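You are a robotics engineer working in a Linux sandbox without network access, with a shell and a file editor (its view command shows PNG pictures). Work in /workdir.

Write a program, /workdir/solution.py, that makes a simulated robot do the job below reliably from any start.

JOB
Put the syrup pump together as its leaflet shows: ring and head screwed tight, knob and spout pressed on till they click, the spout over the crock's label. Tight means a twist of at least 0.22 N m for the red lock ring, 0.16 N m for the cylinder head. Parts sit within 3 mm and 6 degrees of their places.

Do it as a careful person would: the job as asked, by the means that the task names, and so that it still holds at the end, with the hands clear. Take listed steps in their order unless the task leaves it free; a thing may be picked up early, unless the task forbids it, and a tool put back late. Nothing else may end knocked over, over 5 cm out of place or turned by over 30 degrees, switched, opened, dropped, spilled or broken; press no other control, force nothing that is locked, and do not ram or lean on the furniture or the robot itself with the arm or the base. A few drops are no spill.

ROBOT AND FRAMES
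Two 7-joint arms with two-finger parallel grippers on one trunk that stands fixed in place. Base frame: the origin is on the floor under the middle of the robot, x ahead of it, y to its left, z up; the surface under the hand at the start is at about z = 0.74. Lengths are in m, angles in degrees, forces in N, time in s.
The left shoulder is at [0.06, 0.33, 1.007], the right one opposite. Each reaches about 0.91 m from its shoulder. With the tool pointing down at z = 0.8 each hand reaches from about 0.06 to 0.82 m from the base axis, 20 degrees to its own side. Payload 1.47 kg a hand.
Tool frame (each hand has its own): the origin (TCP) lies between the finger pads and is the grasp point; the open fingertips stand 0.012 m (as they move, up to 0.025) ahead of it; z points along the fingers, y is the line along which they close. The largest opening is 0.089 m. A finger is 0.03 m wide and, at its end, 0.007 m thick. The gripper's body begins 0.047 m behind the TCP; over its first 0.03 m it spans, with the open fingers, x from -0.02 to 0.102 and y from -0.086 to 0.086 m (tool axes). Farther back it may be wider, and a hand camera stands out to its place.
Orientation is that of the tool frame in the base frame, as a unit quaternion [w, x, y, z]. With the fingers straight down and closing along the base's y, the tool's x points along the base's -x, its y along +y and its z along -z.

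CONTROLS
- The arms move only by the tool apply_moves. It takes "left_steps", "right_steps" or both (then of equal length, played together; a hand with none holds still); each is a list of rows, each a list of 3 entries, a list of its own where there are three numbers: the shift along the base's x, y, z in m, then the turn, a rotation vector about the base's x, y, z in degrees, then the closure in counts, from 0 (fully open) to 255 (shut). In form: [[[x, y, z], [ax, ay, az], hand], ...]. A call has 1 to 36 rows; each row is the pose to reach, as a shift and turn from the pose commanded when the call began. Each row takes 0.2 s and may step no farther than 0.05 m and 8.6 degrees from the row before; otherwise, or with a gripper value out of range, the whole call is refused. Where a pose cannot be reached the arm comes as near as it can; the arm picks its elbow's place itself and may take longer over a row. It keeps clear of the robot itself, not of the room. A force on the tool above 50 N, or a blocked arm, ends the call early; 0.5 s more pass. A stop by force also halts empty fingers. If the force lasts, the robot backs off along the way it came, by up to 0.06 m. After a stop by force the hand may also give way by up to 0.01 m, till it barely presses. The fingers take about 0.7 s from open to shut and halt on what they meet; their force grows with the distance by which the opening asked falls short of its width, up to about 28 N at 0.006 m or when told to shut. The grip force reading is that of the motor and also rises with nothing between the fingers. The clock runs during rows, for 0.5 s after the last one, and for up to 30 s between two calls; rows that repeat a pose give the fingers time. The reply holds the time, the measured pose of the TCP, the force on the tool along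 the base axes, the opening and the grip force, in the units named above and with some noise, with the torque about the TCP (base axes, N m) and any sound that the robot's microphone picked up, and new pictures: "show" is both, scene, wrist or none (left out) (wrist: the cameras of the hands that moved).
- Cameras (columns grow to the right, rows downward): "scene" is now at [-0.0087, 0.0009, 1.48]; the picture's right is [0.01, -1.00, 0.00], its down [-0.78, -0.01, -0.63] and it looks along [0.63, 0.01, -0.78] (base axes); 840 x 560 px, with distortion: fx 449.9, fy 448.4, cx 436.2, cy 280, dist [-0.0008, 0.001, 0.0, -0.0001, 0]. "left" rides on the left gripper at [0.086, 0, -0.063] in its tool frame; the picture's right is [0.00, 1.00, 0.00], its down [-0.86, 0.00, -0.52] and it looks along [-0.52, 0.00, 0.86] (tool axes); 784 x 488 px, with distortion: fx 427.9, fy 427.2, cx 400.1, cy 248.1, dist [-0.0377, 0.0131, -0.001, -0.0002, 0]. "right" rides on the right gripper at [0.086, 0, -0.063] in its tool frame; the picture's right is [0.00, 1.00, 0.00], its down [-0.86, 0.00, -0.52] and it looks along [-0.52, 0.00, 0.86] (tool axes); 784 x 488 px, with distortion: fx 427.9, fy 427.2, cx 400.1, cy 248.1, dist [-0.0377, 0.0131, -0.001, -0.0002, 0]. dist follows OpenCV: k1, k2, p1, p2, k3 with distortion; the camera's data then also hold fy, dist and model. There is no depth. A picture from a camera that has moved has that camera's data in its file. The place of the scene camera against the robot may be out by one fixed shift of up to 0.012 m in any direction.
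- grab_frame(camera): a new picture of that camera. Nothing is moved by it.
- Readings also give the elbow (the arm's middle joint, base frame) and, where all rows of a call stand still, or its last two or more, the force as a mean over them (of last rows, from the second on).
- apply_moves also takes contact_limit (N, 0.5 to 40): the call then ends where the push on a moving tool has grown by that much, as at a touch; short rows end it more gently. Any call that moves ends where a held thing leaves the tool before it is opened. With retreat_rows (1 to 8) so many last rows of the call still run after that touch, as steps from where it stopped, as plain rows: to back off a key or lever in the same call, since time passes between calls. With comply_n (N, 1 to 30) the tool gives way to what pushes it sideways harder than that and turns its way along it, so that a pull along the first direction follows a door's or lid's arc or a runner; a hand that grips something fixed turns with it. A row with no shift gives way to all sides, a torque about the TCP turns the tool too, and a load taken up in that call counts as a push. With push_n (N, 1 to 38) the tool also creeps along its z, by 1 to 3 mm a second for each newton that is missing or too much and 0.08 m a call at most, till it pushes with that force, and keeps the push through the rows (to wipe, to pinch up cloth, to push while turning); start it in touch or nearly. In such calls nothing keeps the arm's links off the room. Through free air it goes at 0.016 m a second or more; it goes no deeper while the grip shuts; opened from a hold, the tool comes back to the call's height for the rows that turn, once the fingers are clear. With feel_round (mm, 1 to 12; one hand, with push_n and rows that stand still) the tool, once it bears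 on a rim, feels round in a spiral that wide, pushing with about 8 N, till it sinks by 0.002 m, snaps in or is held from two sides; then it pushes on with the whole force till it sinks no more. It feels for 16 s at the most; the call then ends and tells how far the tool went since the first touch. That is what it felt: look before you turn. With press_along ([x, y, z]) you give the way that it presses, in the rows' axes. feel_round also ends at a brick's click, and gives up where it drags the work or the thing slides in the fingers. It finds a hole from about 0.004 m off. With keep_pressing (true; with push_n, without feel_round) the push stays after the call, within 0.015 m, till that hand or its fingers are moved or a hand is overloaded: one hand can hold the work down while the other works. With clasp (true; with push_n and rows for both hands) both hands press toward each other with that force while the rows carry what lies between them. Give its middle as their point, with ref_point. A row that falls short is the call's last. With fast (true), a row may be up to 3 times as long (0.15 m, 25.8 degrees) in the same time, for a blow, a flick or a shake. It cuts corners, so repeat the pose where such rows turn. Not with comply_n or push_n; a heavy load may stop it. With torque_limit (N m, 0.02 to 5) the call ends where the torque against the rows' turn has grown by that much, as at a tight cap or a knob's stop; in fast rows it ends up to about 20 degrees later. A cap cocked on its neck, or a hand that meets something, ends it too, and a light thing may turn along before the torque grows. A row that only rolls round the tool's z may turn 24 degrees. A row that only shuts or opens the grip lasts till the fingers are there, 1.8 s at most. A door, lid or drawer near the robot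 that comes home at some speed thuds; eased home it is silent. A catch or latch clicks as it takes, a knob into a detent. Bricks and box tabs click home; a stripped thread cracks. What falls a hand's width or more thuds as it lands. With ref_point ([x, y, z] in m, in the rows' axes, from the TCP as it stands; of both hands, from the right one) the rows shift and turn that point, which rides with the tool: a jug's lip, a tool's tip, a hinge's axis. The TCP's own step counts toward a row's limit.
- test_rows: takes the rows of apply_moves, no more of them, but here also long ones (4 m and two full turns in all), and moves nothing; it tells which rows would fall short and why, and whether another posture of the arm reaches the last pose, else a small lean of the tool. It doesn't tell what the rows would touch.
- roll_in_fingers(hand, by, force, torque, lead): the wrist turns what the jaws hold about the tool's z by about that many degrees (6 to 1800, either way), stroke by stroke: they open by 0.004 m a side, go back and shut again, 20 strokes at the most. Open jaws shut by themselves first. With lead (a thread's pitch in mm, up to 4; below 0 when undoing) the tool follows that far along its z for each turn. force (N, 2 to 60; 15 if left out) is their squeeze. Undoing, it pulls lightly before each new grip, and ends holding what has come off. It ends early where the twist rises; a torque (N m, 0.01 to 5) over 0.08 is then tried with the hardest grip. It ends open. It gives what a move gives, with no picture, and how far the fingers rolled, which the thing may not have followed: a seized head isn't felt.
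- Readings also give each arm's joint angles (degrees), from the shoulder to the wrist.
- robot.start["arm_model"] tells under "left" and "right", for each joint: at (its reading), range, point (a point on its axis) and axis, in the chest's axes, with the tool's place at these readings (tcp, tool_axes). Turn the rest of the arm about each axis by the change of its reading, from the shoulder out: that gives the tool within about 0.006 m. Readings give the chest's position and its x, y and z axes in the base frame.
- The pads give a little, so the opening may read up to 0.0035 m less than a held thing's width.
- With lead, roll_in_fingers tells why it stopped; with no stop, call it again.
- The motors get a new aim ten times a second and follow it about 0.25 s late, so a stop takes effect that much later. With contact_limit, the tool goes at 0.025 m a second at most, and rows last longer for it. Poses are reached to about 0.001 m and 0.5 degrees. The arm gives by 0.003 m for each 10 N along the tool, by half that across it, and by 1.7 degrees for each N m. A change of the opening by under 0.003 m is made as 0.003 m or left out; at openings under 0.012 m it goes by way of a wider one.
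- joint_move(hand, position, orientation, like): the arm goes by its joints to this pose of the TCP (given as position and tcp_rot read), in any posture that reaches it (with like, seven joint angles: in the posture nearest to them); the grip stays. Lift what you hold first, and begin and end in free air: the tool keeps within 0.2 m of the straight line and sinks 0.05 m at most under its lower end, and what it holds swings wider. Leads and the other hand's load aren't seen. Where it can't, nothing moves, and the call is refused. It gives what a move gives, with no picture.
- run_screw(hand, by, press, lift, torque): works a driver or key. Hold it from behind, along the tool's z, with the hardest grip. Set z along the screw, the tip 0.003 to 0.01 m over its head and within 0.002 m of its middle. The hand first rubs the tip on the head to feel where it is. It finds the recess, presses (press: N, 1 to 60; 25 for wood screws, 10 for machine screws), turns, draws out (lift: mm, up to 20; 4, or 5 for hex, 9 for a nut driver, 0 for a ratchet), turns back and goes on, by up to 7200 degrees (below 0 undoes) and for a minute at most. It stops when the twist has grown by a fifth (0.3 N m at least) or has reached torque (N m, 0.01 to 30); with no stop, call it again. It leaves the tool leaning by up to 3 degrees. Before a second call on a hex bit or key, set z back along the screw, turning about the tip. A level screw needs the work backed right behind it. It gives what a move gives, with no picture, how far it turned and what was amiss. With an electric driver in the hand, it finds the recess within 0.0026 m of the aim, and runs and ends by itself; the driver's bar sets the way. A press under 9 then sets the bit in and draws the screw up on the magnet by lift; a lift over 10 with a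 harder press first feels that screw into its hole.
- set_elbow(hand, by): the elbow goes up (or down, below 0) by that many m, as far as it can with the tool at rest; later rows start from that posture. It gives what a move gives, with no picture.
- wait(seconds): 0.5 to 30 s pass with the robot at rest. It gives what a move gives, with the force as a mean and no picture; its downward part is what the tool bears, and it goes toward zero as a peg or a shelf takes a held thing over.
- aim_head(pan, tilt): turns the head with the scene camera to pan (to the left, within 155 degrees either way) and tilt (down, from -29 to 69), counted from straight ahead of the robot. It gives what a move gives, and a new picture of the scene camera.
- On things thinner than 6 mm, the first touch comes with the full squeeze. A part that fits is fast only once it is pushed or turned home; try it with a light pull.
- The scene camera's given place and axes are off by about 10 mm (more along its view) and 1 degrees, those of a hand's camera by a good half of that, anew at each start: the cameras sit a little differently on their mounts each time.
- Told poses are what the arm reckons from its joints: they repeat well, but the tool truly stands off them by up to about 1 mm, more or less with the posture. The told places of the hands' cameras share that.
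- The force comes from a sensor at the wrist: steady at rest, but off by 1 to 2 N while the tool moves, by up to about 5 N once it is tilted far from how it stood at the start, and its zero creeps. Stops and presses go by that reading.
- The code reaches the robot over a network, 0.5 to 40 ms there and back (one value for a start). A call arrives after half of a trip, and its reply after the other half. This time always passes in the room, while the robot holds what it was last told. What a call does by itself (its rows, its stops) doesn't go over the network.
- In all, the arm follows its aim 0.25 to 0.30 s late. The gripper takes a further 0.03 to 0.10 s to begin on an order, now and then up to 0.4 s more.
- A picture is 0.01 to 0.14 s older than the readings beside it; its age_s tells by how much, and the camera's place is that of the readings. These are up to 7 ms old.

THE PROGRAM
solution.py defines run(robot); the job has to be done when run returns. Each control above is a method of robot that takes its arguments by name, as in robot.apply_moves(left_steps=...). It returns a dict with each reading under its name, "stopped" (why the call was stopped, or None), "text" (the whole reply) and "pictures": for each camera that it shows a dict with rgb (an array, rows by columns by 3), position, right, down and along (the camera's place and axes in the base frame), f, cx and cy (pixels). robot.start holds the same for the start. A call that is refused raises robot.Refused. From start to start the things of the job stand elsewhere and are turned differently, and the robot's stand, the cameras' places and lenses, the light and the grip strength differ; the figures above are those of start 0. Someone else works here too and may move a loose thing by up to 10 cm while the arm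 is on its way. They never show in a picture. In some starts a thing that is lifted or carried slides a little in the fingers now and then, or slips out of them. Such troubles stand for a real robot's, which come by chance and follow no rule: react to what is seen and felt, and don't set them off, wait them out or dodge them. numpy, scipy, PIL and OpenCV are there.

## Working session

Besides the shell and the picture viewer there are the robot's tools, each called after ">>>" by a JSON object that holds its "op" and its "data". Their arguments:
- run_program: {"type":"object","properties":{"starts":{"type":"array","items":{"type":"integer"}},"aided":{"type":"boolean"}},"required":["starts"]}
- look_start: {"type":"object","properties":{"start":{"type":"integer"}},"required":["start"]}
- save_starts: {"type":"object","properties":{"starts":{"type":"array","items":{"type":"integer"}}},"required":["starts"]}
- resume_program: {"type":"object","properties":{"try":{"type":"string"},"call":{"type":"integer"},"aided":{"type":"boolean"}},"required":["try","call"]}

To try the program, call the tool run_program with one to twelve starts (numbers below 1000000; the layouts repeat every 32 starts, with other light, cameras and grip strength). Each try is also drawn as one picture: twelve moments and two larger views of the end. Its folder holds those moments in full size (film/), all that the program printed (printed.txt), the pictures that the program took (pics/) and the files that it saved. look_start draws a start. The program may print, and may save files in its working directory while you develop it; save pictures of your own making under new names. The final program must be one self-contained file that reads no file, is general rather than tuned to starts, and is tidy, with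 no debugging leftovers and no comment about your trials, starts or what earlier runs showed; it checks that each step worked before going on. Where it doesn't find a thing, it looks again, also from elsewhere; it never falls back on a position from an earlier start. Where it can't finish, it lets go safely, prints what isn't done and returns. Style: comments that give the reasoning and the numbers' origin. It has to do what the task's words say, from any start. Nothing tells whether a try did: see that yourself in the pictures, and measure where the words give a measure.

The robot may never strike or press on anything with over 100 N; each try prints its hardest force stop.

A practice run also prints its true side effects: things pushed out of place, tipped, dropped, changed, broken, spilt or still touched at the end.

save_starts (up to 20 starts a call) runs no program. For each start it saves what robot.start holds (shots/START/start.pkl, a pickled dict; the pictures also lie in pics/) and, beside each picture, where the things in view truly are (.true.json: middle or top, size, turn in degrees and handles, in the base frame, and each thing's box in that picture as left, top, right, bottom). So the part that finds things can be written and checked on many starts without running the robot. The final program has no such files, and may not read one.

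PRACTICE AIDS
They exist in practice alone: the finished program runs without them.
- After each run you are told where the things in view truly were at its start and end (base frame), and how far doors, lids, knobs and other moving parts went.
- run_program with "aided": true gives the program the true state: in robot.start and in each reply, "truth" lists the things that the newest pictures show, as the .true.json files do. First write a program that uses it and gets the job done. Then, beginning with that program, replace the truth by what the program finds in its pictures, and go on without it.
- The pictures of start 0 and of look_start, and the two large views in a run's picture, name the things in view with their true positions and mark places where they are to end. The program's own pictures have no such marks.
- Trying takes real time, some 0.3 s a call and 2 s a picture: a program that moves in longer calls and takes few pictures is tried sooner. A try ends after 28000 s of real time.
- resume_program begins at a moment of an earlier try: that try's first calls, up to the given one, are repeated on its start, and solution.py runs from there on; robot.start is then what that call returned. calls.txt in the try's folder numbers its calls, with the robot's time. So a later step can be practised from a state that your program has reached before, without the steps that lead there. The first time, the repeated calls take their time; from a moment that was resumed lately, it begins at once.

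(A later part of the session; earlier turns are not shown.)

```bash
cd /workdir && sed -n '401,$p' src/70_job.py; cat dev/hook.py
```

```text
    def confirm(self, part, views):
        """Makes sure that views show a part on the pump, and gives its pose there."""
        self.locate(self.crock, views)
        guess = self.crock.pose @ part.seat(self.bench.levels[part])
        frame, match = fit(part.shape, guess, views, (2, 2, 2, 2, 2, 1), 4,
                           [(self.bench.pump(part), self.crock.pose)])
        if match < LIKELY / 2:
            self.bench.mount(part, None)
            raise Trouble("it isn't on the pump")
        return shifted(guess, (frame - guess)[:3, 3] * [1, 1, 0])

    def confirm_inside(self, part):
        """Looks down a tube at the part that was let into it."""
        frame = self.crock.pose @ part.seat(part.home)
        mouth = (self.crock.pose @ part.seat(MOUTH))[:3, 3]
        self.arm.grip(WIDEST)
        view = self.arm.look_from(mouth + 0.17 * Z, mouth)

    def assemble(self, part, clicks):
        """Does one step of the leaflet, from whatever state an earlier try has left."""
        for _ in range(3):
            if part not in self.bench.levels:
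                if self.take(part):
                    self.put_on(part)
                else:
                    self.set_down(self.plan.goal)
        if part not in self.bench.levels:
            raise Trouble("it couldn't be brought within reach")
        if part.torque and self.bench.levels[part] != part.home:
            self.screw(part)
        elif self.arm.held:
            self.arm.release()
        if part.push and self.bench.levels[part] != part.home and self.link.clicks == clicks:
            self.press(part, clicks)
        self.bench.mount(part, part.home)
        if part.drops:
            return self.confirm_inside(part)
        frame = self.crock.pose @ part.seat(part.home)
        self.arm.grip(WIDEST)
        self.confirm(part, self.arm.look_closely(frame @ self.plan.grasp, frame[:3, 3]))

    def persist(self, name, step, *arguments):
        """Tries a step until it works, a few times at most. Gives whether it did."""
        self.failures = []
        for attempt in range(7):
            try:
                if attempt:
                    self.let_go()
                self.plan = None
                step(*arguments)
                return True
            except Trouble as trouble:
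                print(f'{name}: {trouble}')
                if self.plan and self.plan.arm:
                    self.failures.append((self.plan.arm, self.plan.pick))
        return False

    def finish(self):
        for arm in (self.arm, *self.arms):
            arm.park()


def run(robot):
    job = Job(robot)
    left = list(job.bench.parts)
    if job.persist('survey', job.survey) and job.persist('label', job.find_label):
        while left and job.persist(left[0].name, job.assemble, left[0], job.link.clicks):
            del left[0]
    if left:
        job.persist('letting go', job.let_go)
    job.persist('parking', job.finish)
    print('Not done: ' + ', '.join(part.name for part in left) if left else 'The pump is together.')


# ======================= development hook =======================
import pickle as _pk, time as _time, os as _os, sys as _sys, traceback as _tb, json as _json, glob as _glob
np.set_printoptions(suppress=True, linewidth=200, precision=3)
cv2.setNumThreads(1)
_NAME = {'crock':'syrup crock','drying board':'drying board','pump body':'pump body','cover':'crock cover','lock ring':'red lock ring','small ball':'small valve ball','large ball':'large valve ball','spring':'pump spring','plunger':'plunger','cylinder head':'cylinder head','collar':'portion collar','knob':'pump knob','spout':'pump spout'}
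class H: n=0; t=0; truth=[]; out=None; rec=None; old=[]; job=None; stop=None; resume=None; quiet=0; pics=[]
def log(*a):
    print('%d %.0fs/%.0f'%(H.n,H.t,_time.process_time()),*a,file=H.out,flush=True)
def _records(d):
    out=[]
    with open(d+'/rec.pkl','rb') as f:
        while True:
            try: out.append(_pk.load(f))
            except Exception: break
    for side in('left','right'):
        fs=iter(sorted(_glob.glob(d+'/pics/*_%s.png'%side),key=lambda f:int(f.split('/')[-1].split('_')[0]))[1:])
        for k,kw,r in out[1:]:
            if not isinstance(r,str) and side in r['pictures'] and 'file' not in r['pictures'][side]: r['pictures'][side]['file']=next(fs,'')
    return out
def _rgb(r):
    r=dict(r); r['pictures']={k:dict(p,rgb=cv2.imread(p['file'])[:,:,::-1].copy()) if _os.path.exists(p.get('file','')) else p for k,p in r.get('pictures',{}).items()}; return r
def _strip(r,live=True):
    r={k:v for k,v in r.items() if k!='text'}
    r['pictures']={k:{a:b for a,b in p.items() if a!='rgb'} for k,p in (r.get('pictures') or {}).items()}
    return r
class Ended(BaseException): pass
class Rob:
    def __init__(s,robot):
        s.r=robot; s.Refused=robot.Refused
        s.start=H.old[0][2] if H.old else robot.start
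        if H.rec: _pk.dump(('start',{},_strip(s.start)),H.rec)
        s.i=0
    def __getattr__(s,k):
        def f(**kw):
            s.i+=1
            if s.i<len(H.old):
                k0,kw0,r=H.old[s.i]
                if k0!=k: log('DIVERGED',k0,k); raise Ended
                if not isinstance(r,str): r=_rgb(r)
            else:
                try: r=getattr(s.r,k)(**kw)
                except s.Refused as e: r=str(e)
            if isinstance(r,str):
                if H.rec: _pk.dump((k,kw,r),H.rec); H.rec.flush()
                log('REFUSED',k,r); raise s.Refused(r)
            H.n+=1; H.t=r.get('time_s',H.t)
            if H.rec: _pk.dump((k,kw,_strip(r)),H.rec); H.rec.flush()
            if r.get('truth'): H.truth=r['truth']; H.all=r['truth']+[t for t in getattr(H,'all',[]) if not any(t['name']==u['name'] and (t['name']!='portion collar' or norm(np.subtract(t['centre'],u['centre']))<.01) for u in r['truth'])]
            if r.get('stopped') and 'asked' not in r['stopped']: log('   STOP',r['stopped'][:150])
            if r.get('heard'): log('   HEARD',r['heard'])
            for key in r:
                if 'out of reach' in key or 'short' in key: log('   SHORT',key[:60],str(r[key])[:100])
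            return r
        return f
def _vs(thing,frame):
    if frame is None: return 'none'
    sk=carry(frame,thing.shape.skin); c=carry(frame,(CROCK if thing.name=='crock' else thing.shape).middle)
    T=[t for t in getattr(H,'all',[]) if t['name']==_NAME[thing.name]]
    s='%s hd%.1f ln%.1f'%(c,heading(frame),lean(frame))
    if T:
        t=min(T,key=lambda t:norm(c-t['centre'])); s+=' err%s true hd%.0f ln%.0f'%(((c-t['centre'])*1e3).round(1),wrapped(t['yaw']-90),t['tilt'])
    return s
def _after(cls,name,fn):
    old=getattr(cls,name) if cls else globals()[name]
    def new(*a,**k):
        r=old(*a,**k)
        try: fn(r,*a,**k)
        except Ended: raise
        except Exception: log('hook error',_tb.format_exc()[-300:])
        return r
    if cls: setattr(cls,name,new)
    else: globals()[name]=new
def _plan(p):
    if not p.arm: return 'none'
    return '%.1f %s pad%s pick hd%.0f ln%.0f place hd%.0f ln%.0f'%(p.cost,p.arm.side,(carry(inverse(p.grasp),p.contact)*1e3).round(),heading(p.pick),180-lean(p.pick),heading(p.goal@p.grasp),180-lean(p.goal@p.grasp))
def _fit(r,shape,guess,*a,**k):
    who=_sys._getframe(2).f_code.co_name
    if who not in('measure','<listcomp>'): log('    fit',who,'m%.2f'%r[1],swing(guess,r[0]).round(1),((carry(r[0],k.get('pivot',shape.middle))-carry(guess,k.get('pivot',shape.middle)))*1e3).round(1))
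_after(None,'fit',_fit)
_after(None,'camera_in_tool',lambda r,s:log('camera q%.2f'%r[1],swing(CAMERA,r[0]),(r[0]-CAMERA)[:3,3]*1e3))
_after(None,'lettering',lambda r,v,c,o:log('lettering',r,'hd%.0f'%heading(c),v.eye))
_after(Bench,'find',lambda r,b,t,*a:log('  find',t.name,'m%.2f'%r[1],_vs(t,r[0])))
_after(Part,'measure',lambda r,t,*a:_sys._getframe(2).f_code.co_name=='locate' and log('  measure',t.name,'m%.2f'%r[1],_vs(t,r[0])))
_after(Planner,'carrying',lambda r,*a:log('  plan',_plan(r)))
_after(Planner,'bearing',lambda r,*a:log('  bearing',_plan(r)))
_after(Job,'find_label',lambda r,j:log('label',_vs(j.crock,j.crock.pose)))
_after(Job,'take',lambda r,j,p:log('  taken w',j.arm.read('width'),j.arm.read('grip_force')))
_after(Job,'check_hold',lambda r,j,v:log('  hold',_vs(j.arm.held,v[-1].tool@j.arm.hold)))
_after(Arm,'touches',lambda r,a,g,*b,**k:log('    touches',_sys._getframe(2).f_code.co_name,r,((a.tool-g)[:3,3]*1e3).round(1),a.read('contact_force')))
_after(Arm,'push',lambda r,a,f:log('    push',f,a.tool[:3,3].round(4),a.read('contact_force')))
_after(Arm,'follow',lambda r,a,f,**k:'torque_limit' in k and log('    turn',r,len(f),'left %.0f'%swing(a.tool,f[-1])[2],'z%.4f'%a.tool[2,3],a.read('contact_force'),a.read('torque'),'wound',_sys._getframe(2).f_locals.get('wound')))
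_after(Job,'assemble',lambda r,j,p,*c:log('DONE',p.name,_vs(p,j.crock.pose@p.seat(p.home))))
_persist=Job.persist
def _snap(j):
    b=j.bench
    return dict(n=H.n,k=H.k,i=H.rob.i,poses=[t.pose for t in b.things],levels={b.things.index(p):v for p,v in b.levels.items()},strangers=b.strangers[::2,::2].astype(np.float32),
        arms=[(a.camera,a.grey,a.opening) for a in j.arms],arm=j.arms.index(j.arm),clicks=j.link.clicks,readings=_strip(j.link.readings),all=getattr(H,'all',[]))
def _restore(j,s):
    b=j.bench
    for t,p in zip(b.things,s['poses']): t.pose=p
    for i,v in s['levels'].items(): b.mount(b.things[i],v)
    b.strangers=np.kron(s['strangers'],np.ones((2,2),np.float32))
    for a,v in zip(j.arms,s['arms']): a.camera,a.grey,a.opening=v
    j.arm=j.arms[s['arm']]; j.link.clicks=s['clicks']; j.link.readings.update(s['readings']); H.n=s['n']; H.all=s['all']; H.rob.i=s['i']
H.k=-1; H.state=None
def _p(j,name,step,*a):
    H.job=j; H.k+=1
    if H.state and H.k<H.state['k']: return True
    if H.state and H.k==H.state['k']:
        _restore(j,H.state)
    elif H.rec and H.k: _pk.dump(_snap(j),open('snap%d.pkl'%H.n,'wb'))
    if name==H.stop: raise Ended
    def s(*a):
        log('==',name)
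        try: return step(*a)
        except Trouble as e: log('TROUBLE',name,e,'@',' '.join(f.name for f in _tb.extract_tb(e.__traceback__) if f.name not in('new','s','act','follow','call'))); raise
    return _persist(j,name,s,*a)
Job.persist=_p
_run=run
def run(robot):
    H.out=open('log.txt','w'); H.rec=open('rec.pkl','wb')
    if H.resume:
        d='/workdir/runs/'+H.resume[0]; H.state=_pk.load(open(d+'/snap%d.pkl'%H.resume[1],'rb')); H.old=_records(d)[:1]; H.state['i']=0
        _pk.dump(H.state,open('snap%d.pkl'%H.resume[1],'wb'))
    H.rob=Rob(robot)
    try: _run(H.rob)
    except Ended: pass
    except Exception: log('CRASH',_tb.format_exc()); print('CRASH',_tb.format_exc()[-200:])
    import resource; log('END memory',resource.getrusage(resource.RUSAGE_SELF).ru_maxrss//1024)
```

```bash
cd /workdir && cat src/20_shapes.py src/25_parts.py
```

```text
# ---------------------------------------------------------------------------------------------
# Solids. Each tells which points it holds, gives points on its skin, and gives the edges that
# an eye sees of it as rows of (point, direction, length). Their sizes are given in mm.
# ---------------------------------------------------------------------------------------------

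def edge_rows(points, directions, lengths):
    lengths = np.broadcast_to(lengths, points.shape[:-1])[..., None]
    directions = np.broadcast_to(directions, points.shape)
    return np.concatenate([points, directions, lengths], -1).reshape(-1, 7)


def look_up(grid, low, cell, *places):
    """The values of a grid at places given by their coordinates; beyond it, of its rim."""
    index = [((place - start) / cell + 0.5).astype(int) for place, start in zip(places, low)]
    return grid.take(np.ravel_multi_index(index, grid.shape, mode='clip'))


def spaced(start, end, step):
    """Points spread evenly between two points, at most a step apart."""
    count = int(norm(end - start) / step) + 1
    return start + np.outer((np.arange(count) + 0.5) / count, end - start)


class Solid:
    @cached_property
    def hull(self):
        skin = self.skin()
        return skin[ConvexHull(skin).vertices]

    @cached_property
    def bounds(self):
        return np.array([self.hull.min(0), self.hull.max(0)])

    def hides(self, points, eye):
        """For each point, whether the solid is in the eye's way, by probing along the ray."""
        rays = eye - points + 1e-9
        near, far = (self.bounds[:, None] - points) / rays
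        enter = np.maximum(np.minimum(near, far).max(1), 0)
        leave = np.minimum(np.maximum(near, far).min(1), 1)
        hit = leave > enter
        if hit.any():
            count = int(np.max((leave - enter)[hit] * norm(rays[hit])) / (2 * MM)) + 10
            shares = np.linspace(enter[hit], leave[hit], count)
            probes = points[hit].T[:, None] + shares * rays[hit].T[:, None]
            hit[hit] = self.holds(*probes).any(0)
        return hit


class Turned(Solid):
    """A section (radius, height; anticlockwise) swept round an upright axis.

    With half, it is swept round a rectangle of these half sides instead: a box or a tub.
    """

    CELL = 0.2 * MM

    def __init__(self, section, at=(0, 0), half=(0, 0)):
        self.section = np.array(section, float) * MM
        self.at, self.half = np.array([*at, 0]) * MM, np.array([*half, 0]) * MM
        along = unit(np.roll(self.section, -1, 0) - self.section)
        before = np.roll(along, 1, 0)
        self.normals = along[:, ::-1] * [1, -1]
        self.convex = before[:, 0] * along[:, 1] > before[:, 1] * along[:, 0]
        self.sharp = angle_between(before, along) > 33  # blunter corners show no clear edge
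        self.step = 3 * MM if any(half) else 1.5 * MM
        self.feet, self.outward = self._stations()
        self.low = self.section.min(0) - 2 * self.CELL
        cells = np.round((self.section - self.low) / self.CELL).astype(np.int32)
        mask = cv2.fillPoly(np.zeros(cells.max(0)[::-1] + 3, np.uint8), [cells], 1)
        # Shrunk by 0.4 mm, so that a ray that grazes the skin doesn't count as blocked.
        self.mask = cv2.erode(mask, np.ones((5, 5), np.uint8)).T.copy() > 0

    def _stations(self):
        count = int(np.clip(self.section[:, 0].max() / MM, 6, 18))
        signs = np.array([[1, 1, 0], [-1, 1, 0], [-1, -1, 0], [1, -1, 0], [1, 1, 0]])
        corners = self.at + signs * self.half
        feet, angles = [], []
        for i in range(4):
            run = list(spaced(corners[i], corners[i + 1], self.step)) if self.half.any() else []
            feet += [corners[i]] * count + run
            angles += list(90 * (i + (np.arange(count) + 0.5) / count)) + [90 * (i + 1)] * len(run)
        return np.array(feet), turn(Z, angles) @ X

    def _swept(self, section):
        return self.feet[:, None] + self.outward[:, None] * section[:, :1] + Z * section[:, 1:]

    def holds(self, x, y, z):
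        x = np.maximum(abs(x - self.at[0]) - self.half[0], 0)
        y = np.maximum(abs(y - self.at[1]) - self.half[1], 0)
        return look_up(self.mask, self.low, self.CELL, np.sqrt(x * x + y * y).clip(1 * MM), z)

    def skin(self):
        ends = zip(self.section, np.roll(self.section, -1, 0))
        section = np.vstack([self.section] + [spaced(a, b, 3 * MM) for a, b in ends])
        points = [self._swept(section).reshape(-1, 3)]
        if self.half.any():
            x, y = np.meshgrid(*[np.arange(-h, h, 3 * MM) for h in self.half[:2]])
            flat = np.c_[x.ravel(), y.ravel(), np.zeros(x.size)] + self.at
            points += [flat + z * Z for radius, z in self.section if radius == 0]
        return np.vstack(points)

    def edges(self, eye):
        corners = self._swept(self.section)
        normals = self.outward[:, None] * self.normals[:, :1] + Z * self.normals[:, 1:]
        facing = np.sum(normals * (eye - corners), -1)
        front, front_before = facing > 0, np.roll(facing > 0, 1, 1)
        shown = ((front != front_before) & self.convex) | (front & front_before & self.sharp)
        shown &= self.section[:, 0] > 0
        lengths = norm(np.roll(corners, 1, 0) - np.roll(corners, -1, 0)) / 2
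        rows = [edge_rows(corners, np.cross(Z, self.outward)[:, None], lengths)[shown.ravel()]]
        # Where a face turns away from the eye between two stations, its flank is an outline.
        for i, j in zip(*np.nonzero(front != np.roll(front, 1, 0))):
            share = facing[i, j] / (facing[i, j] - facing[i - 1, j])
            ring = corners[i] + share * (corners[i - 1] - corners[i])
            a, b = ring[j], ring[(j + 1) % len(ring)]
            points = spaced(a, b, self.step)
            rows.append(edge_rows(points, unit(b - a), norm(b - a) / len(points)))
        return np.vstack(rows)


class Pierced(Turned):
    """A plate with round holes, each given as (x, radius)."""

    def __init__(self, half, thickness, holes):
        super().__init__([(0, 0), (2, 0), (2, thickness), (0, thickness)],
                         half=np.subtract(half, 2))
        self.holes = np.array(holes) * MM
        # A ring lines each hole; its outer corner is buried in the plate and never shows.
        self.linings = [Turned([(r, 0), (r + 4, thickness / 2), (r, thickness)], (x, 0))
                        for x, r in holes]

    def holds(self, x, y, z):
        clear = [(x - at) ** 2 + y ** 2 > (r + 0.4 * MM) ** 2 for at, r in self.holes]
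        return super().holds(x, y, z) & np.all(clear, 0)

    def edges(self, eye):
        rims = np.vstack([lining.edges(eye) for lining in self.linings])
        buried = np.isclose(rims[:, 2], self.section[-1, 1] / 2)
        return np.vstack([super().edges(eye), rims[~buried]])


class Tube(Solid):
    """A round bar along a finely divided path."""

    CELL = 0.4 * MM

    def __init__(self, path, radius):
        self.path, self.radius = np.array(path) * MM, radius * MM
        self.steps = np.gradient(self.path, axis=0)
        low, high = self.bounds
        self.mask = np.zeros(np.int32((high - low) / self.CELL) + 2, bool)
        ball = np.argwhere(np.ones((41, 41, 41))) - 20
        ball = ball[norm(ball) < self.radius / self.CELL - 1]
        for a, b in zip(self.path, self.path[1:]):
            for point in spaced(a, b, 1.5 * MM):
                self.mask[tuple((ball + np.int32((point - low) / self.CELL + 0.5)).T)] = True

    def holds(self, x, y, z):
        return look_up(self.mask, self.bounds[0], self.CELL, x, y, z)

    def skin(self):
        spokes = turn(Z, np.arange(0, 360, 30)) @ X * self.radius
        return np.vstack([point + spokes @ turn_onto(Z, step).T
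                          for point, step in zip(self.path, self.steps)])

    def edges(self, eye):
        side = unit(np.cross(self.steps, eye - self.path)) * self.radius
        return edge_rows(np.stack([self.path + side, self.path - side]), unit(self.steps),
                         norm(self.steps))


class Ball(Solid):
    """A ball that rests on its frame's origin."""

    CIRCLE = turn(Z, np.arange(0, 360, 9)) @ X

    def __init__(self, radius):
        self.radius = radius * MM
        self.middle = self.radius * Z

    def holds(self, x, y, z):
        return x * x + y * y + (z - self.radius) ** 2 < (0.95 * self.radius) ** 2

    def skin(self):
        return self.middle + self.radius * np.vstack(self.CIRCLE @ turn(X, np.arange(0, 180, 15)))

    def edges(self, eye):
        toward = unit(eye - self.middle)
        spokes = self.CIRCLE @ turn_onto(Z, toward).T
        return edge_rows(self.middle + self.radius * spokes, np.cross(toward, spokes),
                         2 * np.pi * self.radius / len(spokes))


class Placed(Solid):
    """Another solid, shifted."""

    def __init__(self, solid, place):
        self.solid, self.place = solid, place

    def holds(self, *coordinates):
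        return self.solid.holds(*(c - at for c, at in zip(coordinates, self.place)))

    def skin(self):
        return self.solid.skin() + self.place

    def edges(self, eye):
        return self.solid.edges(eye - self.place) + np.r_[self.place, 0, 0, 0, 0]


class Shape:
    """Solids joined into one rigid thing."""

    def __init__(self, *solids):
        self.solids = solids
        skin = np.vstack([solid.skin() for solid in solids])
        self.low, self.high = skin.min(0), skin.max(0)
        self.middle, self.height = (self.low + self.high) / 2, self.high[2]
        self.reach = norm(skin - self.middle).max()
        self.skin = skin[np.unique(np.round(skin / (2 * MM)), axis=0, return_index=True)[1]]

    def hides(self, points, eye):
        """For each point, whether the shape is in the eye's way (both in the shape's frame)."""
        return np.any([solid.hides(points, eye) for solid in self.solids], 0)

    def edges(self, eye):
        rows = np.vstack([solid.edges(eye) for solid in self.solids])
        return rows[~self.hides(rows[:, :3], eye)]


# ---------------------------------------------------------------------------------------------
# The pump's parts, in mm, as measured in close pictures. Each frame lies in the middle of the
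# part's foot, with z up and x toward the label when the pump stands assembled.
# ---------------------------------------------------------------------------------------------

def slab(bottom, top, half, at=(0, 0), corner=2):
    return Turned([(0, bottom), (corner, bottom), (corner, top), (0, top)], at,
                  np.subtract(half, corner))


def post(radius, height, at=(0, 0), bore=0, bottom=0):
    return Turned([(bore, bottom), (radius, bottom), (radius, height), (bore, height)], at)


def bent(corners, radius):
    """An evenly divided path along straight runs, rounded at their corners."""
    corners = np.array(corners, float)
    path = [corners[0]]
    for before, corner, after in zip(corners, corners[1:], corners[2:]):
        into, out = unit(corner - before), unit(after - corner)
        bend, axis = angle_between(into, out), unit(np.cross(into, out))
        start = corner - into * radius * np.tan(np.radians(bend / 2))
        centre = start + radius * np.cross(axis, into)
        path += list(centre + turn(axis, np.linspace(0, bend, 12)) @ (start - centre))
    path = np.array(path + [corners[-1]])
    run = np.r_[0, np.cumsum(norm(np.diff(path, axis=0)))]
    return np.stack([np.interp(np.linspace(0, run[-1], 80), run, c) for c in path.T], 1)


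def coil(radius, height, turns, wire):
    """A spring's wire: so many open turns, and three quarters of a flat one at each end."""
    run = np.linspace(-0.75, turns + 0.75, 24 * turns)
    rise = wire + (height - 2 * wire) * np.clip(run / turns, 0, 1)
    return Tube(turn(Z, 360 * run) @ X * radius + np.outer(rise, Z), wire)


CROCK = Shape(Turned([(0, 0), (9, 0), (11, 1), (12, 3), (12, 97.5), (11.7, 98.7), (10.7, 99.7),
                      (9.5, 100), (8.3, 99.7), (7.3, 98.7), (7, 97.5), (7, 7), (6.2, 5.5),
                      (5.4, 4.6), (4, 4), (0, 4)], half=(73, 38)))
CROCK_FLOOR = 6
CYLINDER_X, RISER_X = -40, 50
MOUTH, ROD_TOP = 128.6, 189  # heights over the body's foot: of both tubes, of the seated plunger
BODY = Shape(Turned([(15.3, 10), (19, 10), (19, 92), (25, 92), (25, 94), (19, 94), (19, 126.4),
                     (17.5, 128.6), (15.3, 128.6)], (CYLINDER_X, 0)),
             Turned([(7.9, 10), (11, 10), (11, 127.6), (10, 128.9), (7.9, 128.9)], (RISER_X, 0)),
             slab(2, 10, (78, 12.7)), *[slab(0, 5, (7.5, 43), (x, 0)) for x in (-60.3, 60.3)])
FIN_X = 12
COVER = Shape(Pierced((87, 52), 2, [(CYLINDER_X, 20), (RISER_X, 12)]),
              slab(2, 16, (3.5, 22), (FIN_X, 0), corner=1))
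RING = Shape(post(27.6, 12, bore=19.45))
COLLAR = Shape(post(13, 12, bore=6.6))
HEAD = Shape(Turned([(20, 0), (24.7, 0), (24.7, 15), (23, 17), (6.5, 17), (6.5, 14), (20, 14)]))
KNOB = Shape(Turned([(6.2, 0), (11, 0), (20, 12), (20, 22), (16, 27), (0, 27), (0, 12), (6.2, 12)]))
PLUNGER = Shape(Turned([(0, 0), (13.7, 0), (14.7, 2), (14.7, 15), (5.9, 15), (5.9, 92.4),
                        (4.6, 95), (0, 95)]))
SPOUT = Shape(Turned([(12.4, 0), (14.8, 0), (14.8, 21.2), (8, 27.4), (0, 27.4), (0, 18),
                      (11.3, 18), (11.3, 2)]),
              Tube(bent([(0, 0, 27.4), (0, 0, 48.5), (67.4, 0, 48.5), (73.7, 0, 30)], 11), 5.8))
# The spring is told from other things by its wire, but measured better as a plain sleeve.
WIRE = Shape(coil(12.6, 68, 10, 1.1))
SPRING = Shape(post(13.6, 68.4, bore=11.8, bottom=1.6))
LARGE_BALL, SMALL_BALL = Shape(Ball(9.5)), Shape(Ball(6.35))
# The drying board with its two pegs and its ring socket: not a part, but in the fingers' way.
BOARD_TOP = 8
BOARD = Shape(slab(0, BOARD_TOP, (135, 100)), post(10, 22, (15, -65), bottom=BOARD_TOP),
              post(10, 28, (92, 54), bottom=BOARD_TOP), post(20, 16, (92, -45), 16, BOARD_TOP))
```

```bash
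cd /workdir && cat src/30_view.py src/35_search.py
```

```text
# ---------------------------------------------------------------------------------------------
# Pictures, and fitting shapes to their edges
# ---------------------------------------------------------------------------------------------

BEARINGS = 8  # directions into which edges are sorted


def told_camera(picture):
    axes = np.transpose([picture['right'], picture['down'], picture['along']])
    return pose(Rotation.from_matrix(axes).as_matrix(), picture['position'])


def sample(image, pixels):
    return cv2.remap(image, pixels.astype(np.float32), None, cv2.INTER_CUBIC)


def disc(radius):
    return cv2.getStructuringElement(cv2.MORPH_ELLIPSE, (2 * int(radius) + 1,) * 2)


class View:
    """A picture, freed of distortion, with the pose of its camera."""

    def __init__(self, picture, camera, tool=None, opening=None, grey=(1, 1, 1)):
        self.focal = np.array([picture['f'], picture['fy']])
        self.centre = np.array([picture['cx'], picture['cy']])
        lens = np.vstack([np.c_[np.diag(self.focal), self.centre], Z])
        self.rgb = cv2.undistort(picture['rgb'], lens, np.asarray(picture['dist'], float))
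        self.camera, self.eye, self.tool, self.grey = camera, camera[:3, 3], tool, np.float32(grey)
        self.open = np.pad(np.ones(np.array(self.rgb.shape[:2]) - 10, np.uint8), 5)
        if tool is not None:
            for box in finger_boxes(opening):
                self.blind(carry(tool, box_corners(box)), 3)

    def from_tool(self):
        """The same view in the frame of the tool, where a held thing stands still."""
        view = copy(self)
        view.camera = inverse(self.tool) @ self.camera
        view.eye = view.camera[:3, 3]
        return view

    def blind(self, points, margin):
        """Leaves out the part of the picture that these points span, and some pixels round it."""
        hull = cv2.convexHull(self.project(points).astype(np.int32))
        cv2.fillConvexPoly(self.open, hull, 0)
        cv2.polylines(self.open, [hull], True, 0, 2 * margin)

    def project(self, points):
        local = (points - self.eye) @ self.camera[:3, :3]
        return local[..., :2] / np.maximum(local[..., 2:], 0.01) * self.focal + self.centre

    def scale(self, points):
        """Pixels for each metre across the view, at these points."""
        return self.focal[0] / np.maximum((points - self.eye) @ self.camera[:3, 2], 0.01)

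    def at(self, image, pixels):
        """The values of an image of this view at the nearest pixels."""
        index = np.clip(pixels + 0.5, 0, np.array(self.open.shape[::-1]) - 1).astype(int)
        return image[index[..., 1], index[..., 0]]

    def sees(self, points, others=()):
        """Which points are in the picture, and hidden by none of the other (shape, pose)."""
        seen = self.at(self.open, self.project(points)) > 0
        for shape, frame in others:
            back = inverse(frame)
            seen[seen] = ~shape.hides(carry(back, points[seen]), carry(back, self.eye))
        return seen

    def across(self, points, directions):
        """The normals, in the picture, of edges that run in these directions."""
        along = self.project(points + directions * 1e-4) - self.project(points)
        return unit(along)[:, ::-1] * [1, -1]

    def outline(self, shape, frame, others=()):
        """The visible edges of a shape: points, normals in the picture and lengths in pixels."""
        rows = shape.edges(carry(inverse(frame), self.eye))
        rows = rows[self.sees(carry(frame, rows[:, :3]), others)]
        points, directions = carry(frame, rows[:, :3]), rows[:, 3:6] @ frame[:3, :3].T
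        ends = self.project(points + directions * rows[:, 6:])
        return points, self.across(points, directions), norm(ends - self.project(points))

    def rates(self, points, normals, about):
        """Pixels that edges move for a turn (degrees) about a point and for a shift (mm)."""
        slope = np.sum(normals * (self.project(points) - self.centre) / self.focal, 1)
        shift = np.c_[normals, -slope] @ self.camera[:3, :3].T * self.scale(points)[:, None]
        return np.c_[np.radians(np.cross(points - about, shift)), shift * MM]

    @cached_property
    def gradient(self):
        """Change per pixel of each colour, to the right and downward.

        The square root evens out the contrast between dark and bright parts of the picture.
        """
        image = np.sqrt(cv2.GaussianBlur(self.rgb.astype(np.float32), (0, 0), 0.7) + 8) * 23
        return [cv2.Scharr(image, -1, *order) / 32 for order in ((1, 0), (0, 1))]

    @cached_property
    def grain(self):
        """The gradient that noise alone gives; most of any picture is plain surface."""
        return np.quantile(norm(self.gradient[0][::4, ::4]), 0.4) + 0.2

    @cached_property
    def hsv(self):
        """Hue, saturation and brightness, with the camera's colour cast taken out."""
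        even = cv2.GaussianBlur(self.rgb, (0, 0), 1) * (self.grey.min() / self.grey)
        return cv2.cvtColor(even.astype(np.uint8), cv2.COLOR_RGB2HSV)

    def coloured(self, colour):
        """Which pixels have a colour."""
        (first, last), saturation, brightness = colour
        table = np.median(self.hsv[::8, ::8, 2])
        low, high = np.c_[[0, 180], np.multiply(saturation, 255), np.multiply(brightness, table)]
        hues = np.uint8((2 * np.arange(256) - first) % 360 <= last - first)
        return cv2.inRange(self.hsv, low, high) & cv2.LUT(self.hsv[..., 0], hues)

    @cached_property
    def bearings(self):
        """For each bearing of an edge, how clearly (0 to 100) one runs there; at half size."""
        right, down = self.gradient
        xx, xy, yy = (np.einsum('ijk,ijk->ij', a, b)
                      for a, b in ((right, right), (right, down), (down, down)))
        angles = np.linspace(0, np.pi, BEARINGS, endpoint=False, dtype=np.float32)
        across = np.sqrt([abs(xx * c * c + xy * 2 * c * s + yy * s * s)
                          for c, s in zip(np.cos(angles), np.sin(angles))])
        clear = np.maximum(across - 1.5 * np.roll(across, BEARINGS // 2, 0) - 1.5 * self.grain, 0)
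        clear = (100 * clear / (clear + 3)).astype(np.uint8)
        return np.array([cv2.dilate(edges, disc(1))[::2, ::2] for edges in clear])

    def crossings(self, points, normals, radius, signs=0):
        """The edges that each normal crosses within a radius, in half-pixel steps along it.

        Gives their exact offsets and how clear they are (0 to 1; 0 where there is none). With
        a sign, only an edge counts that gets brighter that way along the normal.
        """
        offsets = np.arange(-np.ceil(radius) - 0.5, np.ceil(radius) + 0.6, 0.5)
        pixels = self.project(points)[:, None] + offsets[:, None] * normals[:, None]
        right, down = (sample(part, pixels) for part in self.gradient)
        nx, ny = normals.T[..., None, None]
        across = right * nx + down * ny
        strength = norm(across)
        clear = np.maximum(strength - 1.5 * norm(right * ny - down * nx) - 1.5 * self.grain, 0)
        clear *= across.sum(-1) * np.reshape(signs, (-1, 1)) >= 0
        before, here, after = strength[:, :-2], strength[:, 1:-1], strength[:, 2:]
        peak = (here > before) & (here >= after)
        finer = (before - after) / np.minimum(before - 2 * here + after, -1e-6) / 4
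        return offsets[1:-1] + finer * peak, (clear / (clear + 5))[:, 1:-1] * peak

    def edges_near(self, points, normals, radius, signs=0):
        """Offset (pixels) and clearness of the likeliest edge along each normal."""
        offsets, clear = self.crossings(points, normals, radius, signs)
        best = np.arange(len(points)), np.argmax(clear * np.exp(-(offsets / radius) ** 2), 1)
        return offsets[best], clear[best]


def best_step(rates, weights, offsets, clear, stiffness, moved, starts):
    """The change of a pose that brings most of its edges onto crossings, and what it scores.

    Rims and chamfers give parallel edges on which a fit can stick, so it is run from many starts
    at once. They are spread so that they move the edges about as far as crossings are known.
    """
    count, width = clear.shape
    nearest = ndimage.distance_transform_edt(clear < 0.1, sampling=(width, 1),
                                             return_distances=False, return_indices=True)
    own = nearest[0] == np.arange(count)[:, None]
    offsets, clear = offsets[tuple(nearest)], clear[tuple(nearest)] * own
    squares = (rates[:, :, None] * rates[:, None]).reshape(count, -1)
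    mean_square = (weights @ squares).reshape(6, 6) / weights.sum()
    spread = np.linalg.inv(np.diag(stiffness) + mean_square / (width / 12) ** 2)
    steps = np.random.default_rng(0).normal(size=(starts, 6)) @ np.linalg.cholesky(spread).T
    steps[0] = 0
    for tolerance in np.geomspace(max(width / 12, 1), 0.8, 8):
        moves = steps @ rates.T
        at = np.arange(count), np.clip(2 * moves + width / 2, 0, width - 1).astype(int)
        misses = (offsets[at] - moves) ** 2 + tolerance ** 2
        fits = weights * clear[at] * tolerance ** 2 / misses
        scores = fits.sum(1) - (moved + steps) ** 2 @ stiffness
        square = ((fits / misses) @ squares).reshape(-1, 6, 6) + np.diag(stiffness)
        pull = (fits / misses * offsets[at]) @ rates - stiffness * moved
        steps = np.linalg.solve(square, pull[..., None])[..., 0]
    best = np.argmax(scores)
    return steps[best], fits[best].sum()


def fit(shape, guess, views, slack, reach=6, others=(), axes=np.eye(3), pivot=None):
    """Moves a shape until its edges lie on those of the views. Gives the pose and the match.

    slack is the expected error of the guess about (degrees) and along (mm) the given axes, at
    the pivot; reach is how far (mm) edges are looked for. The match is the share of the outline
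    that lies on a clear edge.
    """
    frame, moved, match = guess, np.zeros(6), 0
    stiffness = 1 / np.square(slack, dtype=float)
    for distance, starts in ((reach, 60), (reach / 2, 30), (0.7, 1)):
        about = carry(frame, shape.middle if pivot is None else pivot)
        outlines = [(view, *view.outline(shape, frame, others)) for view in views]
        outlines = [outline for outline in outlines if len(outline[1])]
        if not outlines:
            return guess, 0
        radius = np.clip(max(o[0].scale(about) for o in outlines) * distance * MM, 3, 40)
        # Errors along an edge go together: some 8 pixels of it count as one measurement.
        rows = [(view.rates(points, normals, about) @ np.kron(np.eye(2), axes), lengths / 8,
                 *view.crossings(points, normals, radius))
                for view, points, normals, lengths in outlines]
        rates, weights, offsets, clear = map(np.concatenate, zip(*rows))
        step, found = best_step(rates, weights, offsets, clear, stiffness, moved, starts)
        moved += step
        frame = shifted(turned(frame, turn(axes @ step[:3], 1), about), axes @ step[3:] * MM)
        match = found / (weights.sum() + 4)
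    return frame, match


# The straight edges that outline a finger for its own camera, in mm from the middle of the
# pad's end (x, y outward, z): two ends, and the side on which the background lies.
FINGER_EDGES = np.array([[[15.85, 7.0, -15.0], [15.85, 7.0, -5.0], [1, 1, 0]],
                         [[-14.75, 0.15, -21.0], [-14.75, 0.15, -6.0], [-1, -1, 0]],
                         [[-10.0, 0.2, -1.05], [10.0, 0.2, -1.05], [0, -1, 1]],
                         [[15.3, 2.2, -1.7], [15.3, 6.0, -1.7], [1, 0, 1]],
                         [[7.75, 14.0, -33.0], [7.75, 14.0, -20.0], [1, 1, 0]]]) * MM


def camera_in_tool(shots):
    """Where a hand's camera truly sits, from (picture, opening) of its own black fingers.

    Gives that pose and the share of the fingers' edges that were found where it puts them.
    """
    count = 12
    line = np.linspace(FINGER_EDGES[:, 0], FINGER_EDGES[:, 1], count, axis=1).reshape(-1, 3)
    directions = np.repeat(unit(FINGER_EDGES[:, 1] - FINGER_EDGES[:, 0]), count, 0)
    outside = np.repeat(FINGER_EDGES[:, 2], count, 0)

    def finger_edges(camera):
        for picture, opening in shots:
            view = View(picture, camera)
            for side in np.array([[1, 1, 1], [1, -1, 1]]):
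                points = (line + [0, opening / 2, fingertip(opening)]) * side
                normals = view.across(points, directions * side)
                away = view.project(points + outside * side) - view.project(points)
                yield view, points, normals * np.sign(np.sum(normals * away, 1))[:, None]

    # The camera may be 15 mm off: first try all shifts for dark inside and bright outside.
    shifts = np.mgrid[-18:18:25j, -18:18:25j, -18:18:25j].reshape(3, -1).T * MM
    contrast = 0
    for view, points, normals in finger_edges(CAMERA):
        light = np.log(cv2.GaussianBlur(view.rgb.max(2), (0, 0), 1.5) + 10.0)
        pixels = view.project(points[::2] - shifts[:, None])
        step = view.at(light, pixels + 5 * normals[::2]) - view.at(light, pixels - 5 * normals[::2])
        contrast = contrast + np.tanh(2 * step).sum(1)
    camera = shifted(CAMERA, shifts[np.argmax(contrast)])
    for radius in (7, 5, 4, 3, 2, 2):
        rows = [np.c_[view.rates(points, normals, camera[:3, 3]),
                      np.transpose(view.edges_near(points, normals, radius, 1))][view.sees(points)]
                for view, points, normals in finger_edges(camera)]
        rates, offsets, clear = np.split(np.vstack(rows), [6, 7], 1)
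        weights = clear ** 2 / np.hypot(0.25 * radius, offsets)
        step = -np.linalg.lstsq(rates * weights, offsets * weights, rcond=None)[0][:, 0]
        camera = shifted(turned(camera, turn(step[:3], 1), camera[:3, 3]), step[3:] * MM)
    return camera, np.mean((clear > 0.3) & (abs(offsets) < 0.7))


# ---------------------------------------------------------------------------------------------
# Finding things whose place isn't known
# ---------------------------------------------------------------------------------------------

TABLE = 0.74

# Colours as ranges of hue (degrees), saturation and brightness (the table's is 1).
RED = (-20, 14), (0.28, 1), (0.3, 9)
ORANGE = (14, 40), (0.4, 1), (0.45, 9)
BROWN = (10, 36), (0.35, 1), (0.1, 1.6)
YELLOW = (36, 66), (0.33, 1), (0.5, 9)
GREEN = (70, 140), (0.09, 1), (0.3, 9)
BLUE = (195, 245), (0.22, 1), (0.2, 9)
BLACK = (0, 360), (0, 0.5), (0, 0.72)
GREY = (0, 360), (0, 0.2), (0.35, 9)
ANY = (0, 360), (0, 1), (0, 9)


def fibonacci_sphere(count):
    height = np.linspace(-1, 1, count)
    return turn(Z, 137.5 * np.arange(count)) @ X * np.sqrt(1 - height ** 2)[:, None] \
        + np.outer(height, Z)


@lru_cache(16)
class Pattern:
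    """A shape's outline as seen from all round, thinned to a few points for a quick search."""

    SIDES = fibonacci_sphere(160)
    POINTS = 32

    def __init__(self, shape):
        outlines = []
        for side in self.SIDES:
            rows = shape.edges(shape.middle + 0.4 * side)
            run = np.cumsum(rows[:, 6] * norm(np.cross(rows[:, 3:6], side)))
            shares = (np.arange(self.POINTS) + 0.5) / self.POINTS
            outlines.append(rows[np.searchsorted(run, shares * run[-1])])
        outlines = np.array(outlines, np.float32)
        self.points, self.directions = outlines[..., :3] - shape.middle, outlines[..., 3:6]

    def offsets(self, view, middle, rotations):
        """For each rotation: the outline's pixels from the middle's, and each edge's bearing."""
        side = np.argmax((view.eye - middle) @ rotations @ self.SIDES.T, 1)
        back = np.swapaxes(rotations, 1, 2)
        points = middle + self.points[side] @ back
        pixels = view.project(points)
        run = view.project(points + self.directions[side] @ back * MM) - pixels
        bearing = np.round(np.arctan2(run[..., 0], -run[..., 1]) / np.pi * BEARINGS) % BEARINGS
        return pixels - view.project(middle), bearing.astype(np.int32)


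def attitudes(shape, leans, round_part):
    """Rotations for each lean, in steps that move no point by more than 8 mm."""
    found = []
    for tilt in leans:
        swing = shape.reach * (np.sin(np.radians(abs(tilt))) if round_part else 1)
        yaws = np.linspace(0, 360, 2 * int(np.pi * swing / (8 * MM) + 0.5) or 1, endpoint=False)
        found.append(turn(Z, yaws) @ turn(X, tilt))
    return np.concatenate(found)


def edge_votes(view, colour, scale, margin):
    """For each bearing and pixel (at half size): how clear an edge of that colour runs near by.

    Edges that cross it count against it, so that clutter doesn't match every outline. What the
    view doesn't show, and a margin round the picture, count neither for nor against.
    """
    radius = 1.5 * MM * scale
    near = cv2.dilate(view.coloured(colour), disc(2 * radius))[::2, ::2]
    votes = np.array([cv2.GaussianBlur(cv2.dilate(edges * near, disc(radius)), (0, 0), 0.8 * radius)
                      for edges in view.bearings], np.int16)
    votes -= np.roll(votes, BEARINGS // 2, 0) // 2 + 25
    votes *= view.open[::2, ::2]
    return np.pad(votes.astype(np.int8), [(0, 0), (margin, margin), (margin, margin)])


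def search(part, views, ground, low, high, count=10):
    """The likeliest (votes, pose) of a part between two corners of the table, roughly.

    The part is tried in all its attitudes on a 4 mm grid. Within a tile of the grid it looks
    much the same, so one set of pixel offsets serves the whole tile.
    """
    shape, rotations, size = part.shape, part.attitudes, 16
    lifts = -((shape.skin[::3] - shape.middle) @ rotations[:, 2].T).min(0)
    tile = np.mgrid[:size, :size, :1].reshape(3, -1).T * 4 * MM
    corners = np.mgrid[low[0]:high[0]:size * 4 * MM, low[1]:high[1]:size * 4 * MM, :1]
    cells = corners.reshape(3, -1).T[:, None] + tile
    cells[..., 2] = ground(cells) + lifts.mean()
    scores = np.zeros(cells.shape[:2] + (len(rotations),), np.int16)
    for view in views:
        shown = np.flatnonzero(view.sees(cells).any(1))
        if not len(shown):
            continue
        scales = view.scale(cells[shown].mean(1))
        margin = int(scales.max() * shape.reach) + 2
        votes = edge_votes(view, part.colour, np.median(scales), margin)
        strides = np.array(votes.strides[::-1], np.int32)
        for i in shown:
            middle = cells[i].mean(0)
            offsets, bearing = Pattern(part.sketch or shape).offsets(view, middle, rotations)
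            raised = view.project(middle + np.outer(lifts - lifts.mean(), Z)) - view.project(middle)
            offsets = np.round((offsets + raised[:, None]) / 2).astype(np.int32)
            places = np.round(view.project(cells[i]) / 2).astype(np.int32)
            inside = np.all((places >= 0) & (places < view.bearings.shape[:0:-1]), 1)
            index = np.add.outer((offsets @ strides[:2] + bearing * strides[2]).T,
                                 (places[inside] + margin) @ strides[:2])
            scores[i, inside] += votes.take(index, mode='clip').sum(0, dtype=np.int16).T
    best, scores = scores.argmax(2).ravel(), scores.max(2).ravel()
    cells = cells.reshape(-1, 3)
    found = []
    while len(found) < count and scores.max() > 0:
        i = np.argmax(scores)
        middle = cells[i] + (lifts[best[i]] - lifts.mean()) * Z
        found.append((scores[i], pose(rotations[best[i]], middle) @ pose(place=-shape.middle)))
        scores[norm(cells - cells[i]) < 0.3 * shape.reach + 5 * MM] = 0
    return found
```

```bash
cd /workdir; cat dev/feas.py dev/sv.py dev/sub.py; ls dev runs
```

```text
import sys,io,os,pickle,time
sys.path.insert(0,'/workdir/dev'); import replay
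G,j=replay.at('023_start0',70); globals().update(G); H.out=io.StringIO()
TR=pickle.load(open('/workdir/dev/truth.pkl','rb'))
def layout(s,side=1):
    b=Bench(); T=list(TR[s]); b.strangers=np.zeros(Relief.SIZE,np.float32)
    for t in b.things:
        u=next((u for u in T if u['name']==_NAME[t.name]),None)
        if u is None: continue
        T.remove(u); R=turn(Z,u['yaw']-90+180*(t is b.board))
        if u['tilt']>12: R=turn(Z,u['yaw'])@turn(X,side*u['tilt'])
        t.pose=pose(R,np.array(u['centre'])-R@t.shape.middle)
        low=carry(t.pose,t.shape.skin)[:,2].min()
        if low<TABLE: t.pose=shifted(t.pose,(TABLE-low)*Z)
    j.bench=b; j.crock=b.crock
    for a in j.arms: a.bench=b
    return b
if __name__=='__main__' and len(sys.argv)>1:
  for s in map(int,sys.argv[1:]):
    b=layout(s); out=[]
    for p in b.parts:
        if p.pose is not None:
            pl=Planner(j.arms,b.relief(p),[]).carrying(p,p.pose,b.crock.pose@p.seat(p.home if p.torque else p.loose))
            out.append('%s%s%.0f/%.0f'%('~'*int(lean(p.pose)>12),pl.arm.side[0],pl.cost,180-lean(pl.goal@pl.grasp)) if pl.arm else 'NO:%s%s'%(p.name,p.middle[:2].round(2)))
        else: out.append('?')
        b.mount(p,p.home)
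    print(s,b.crock.pose[:2,3].round(2),*out,flush=True)
"""survey(run): the survey's views of a recorded try, with its truth"""
import sys,io,os,pickle
sys.path.insert(0,'/workdir/dev'); import replay
def survey(r):
    G=replay.load(r); G['H'].out=io.StringIO(); H=G['H']; groups=[]
    link=G['Link'](type('R',(),dict(start=H.old[0][2])))
    b=G['Bench']()
    for side in('left','right'):
        arm=G['Arm'](link,side,b); shots=[]
        for k,kw,rep in H.old:
            if k=='wait': w=rep[side+'_width']
            if k=='grab_frame' and kw['camera']==side and len(shots)<6: shots.append((G['_rgb'](rep)['pictures'][side],w))
        f='/workdir/runs/%s/cam_%s.pkl'%(r,side)
        if not os.path.exists(f): pickle.dump(G['camera_in_tool'](shots)[0],open(f,'wb'))
        arm.camera=pickle.load(open(f,'rb')); np=G['np']
        pixels = np.vstack([p['rgb'][::8, ::8].reshape(-1, 3) for p, _ in shots]); arm.grey = np.median((pixels + 1.0) / (pixels.mean(1, keepdims=True) + 1), 0)
        groups.append([arm.view(*s) for s in shots])
    H.all=pickle.load(open('/workdir/dev/truth.pkl','rb'))[int(r.split('start')[1])%32]; H.out=sys.stdout
    return G,b,groups
def sub(f,a,b):
    f='/workdir/src/'+f+'.py' if '/' not in f else f
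    s=open(f).read(); assert s.count(a)==1,(f,a,s.count(a)); open(f,'w').write(s.replace(a,b))
def between(f,a,b,new):
    f='/workdir/src/'+f+'.py' if '/' not in f else f
    s=open(f).read(); assert s.count(a)==1,(f,a,s.count(a)); i=s.index(a); j=s.index(b,i+1) if b else len(s); open(f,'w').write(s[:i]+new+s[j:])
dev:
30_view_old.py
a.png
b.png
ba.pkl
ba.py
cal1.py
cal2.py
cal2_12.pkl
cal2_13.pkl
cal2_14.pkl
cal2_18.pkl
cal2_20.pkl
cal2_27.pkl
cal2_29.pkl
cal2_30.pkl
cal3.py
cal_12.pkl
cal_13.pkl
cal_14.pkl
cal_18.pkl
cal_20.pkl
cal_27.pkl
cal_29.pkl
cal_30.pkl
exp1.py
exp10.py
exp2.py
exp3.py
exp4.py
exp5.py
exp6.py
exp7.py
exp8.py
exp9.py
exp_base.py
exp_hand.py
explore2.py
explore3.py
fc.pkl
feas.py
fing.py
fing2.py
hook.py
inside.py
lg.sh
lib.py
lib0.py
mk.sh
models0.py
mont.py
near.py
o1.txt
o2.txt
ov.py
par.pkl
pics.py
r004.py
replay.py
ring.pkl
ring.py
shape1.py
shape2.py
sheet0.jpg
sheet1.jpg
sub.py
sv.py
t.py
tab.py
tab.txt
truth.pkl
ts.py

runs:
002_start1
004_start0
005_start0
005_start4
006_start12
006_start13
006_start14
006_start18
006_start20
006_start27
006_start29
006_start30
007_start9
008_start19
008_start9
009_start9
010_start9
011_start9
012_start9
013_start9
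014_start9
015_start9
016_start9
017_start9
018_start9
019_start9
020_start9
021_start28
021_start9
022_start0
022_start19
022_start3
022_start9
023_start0
023_start19
023_start3
023_start9
024_start9
025_start9
026_start9
```

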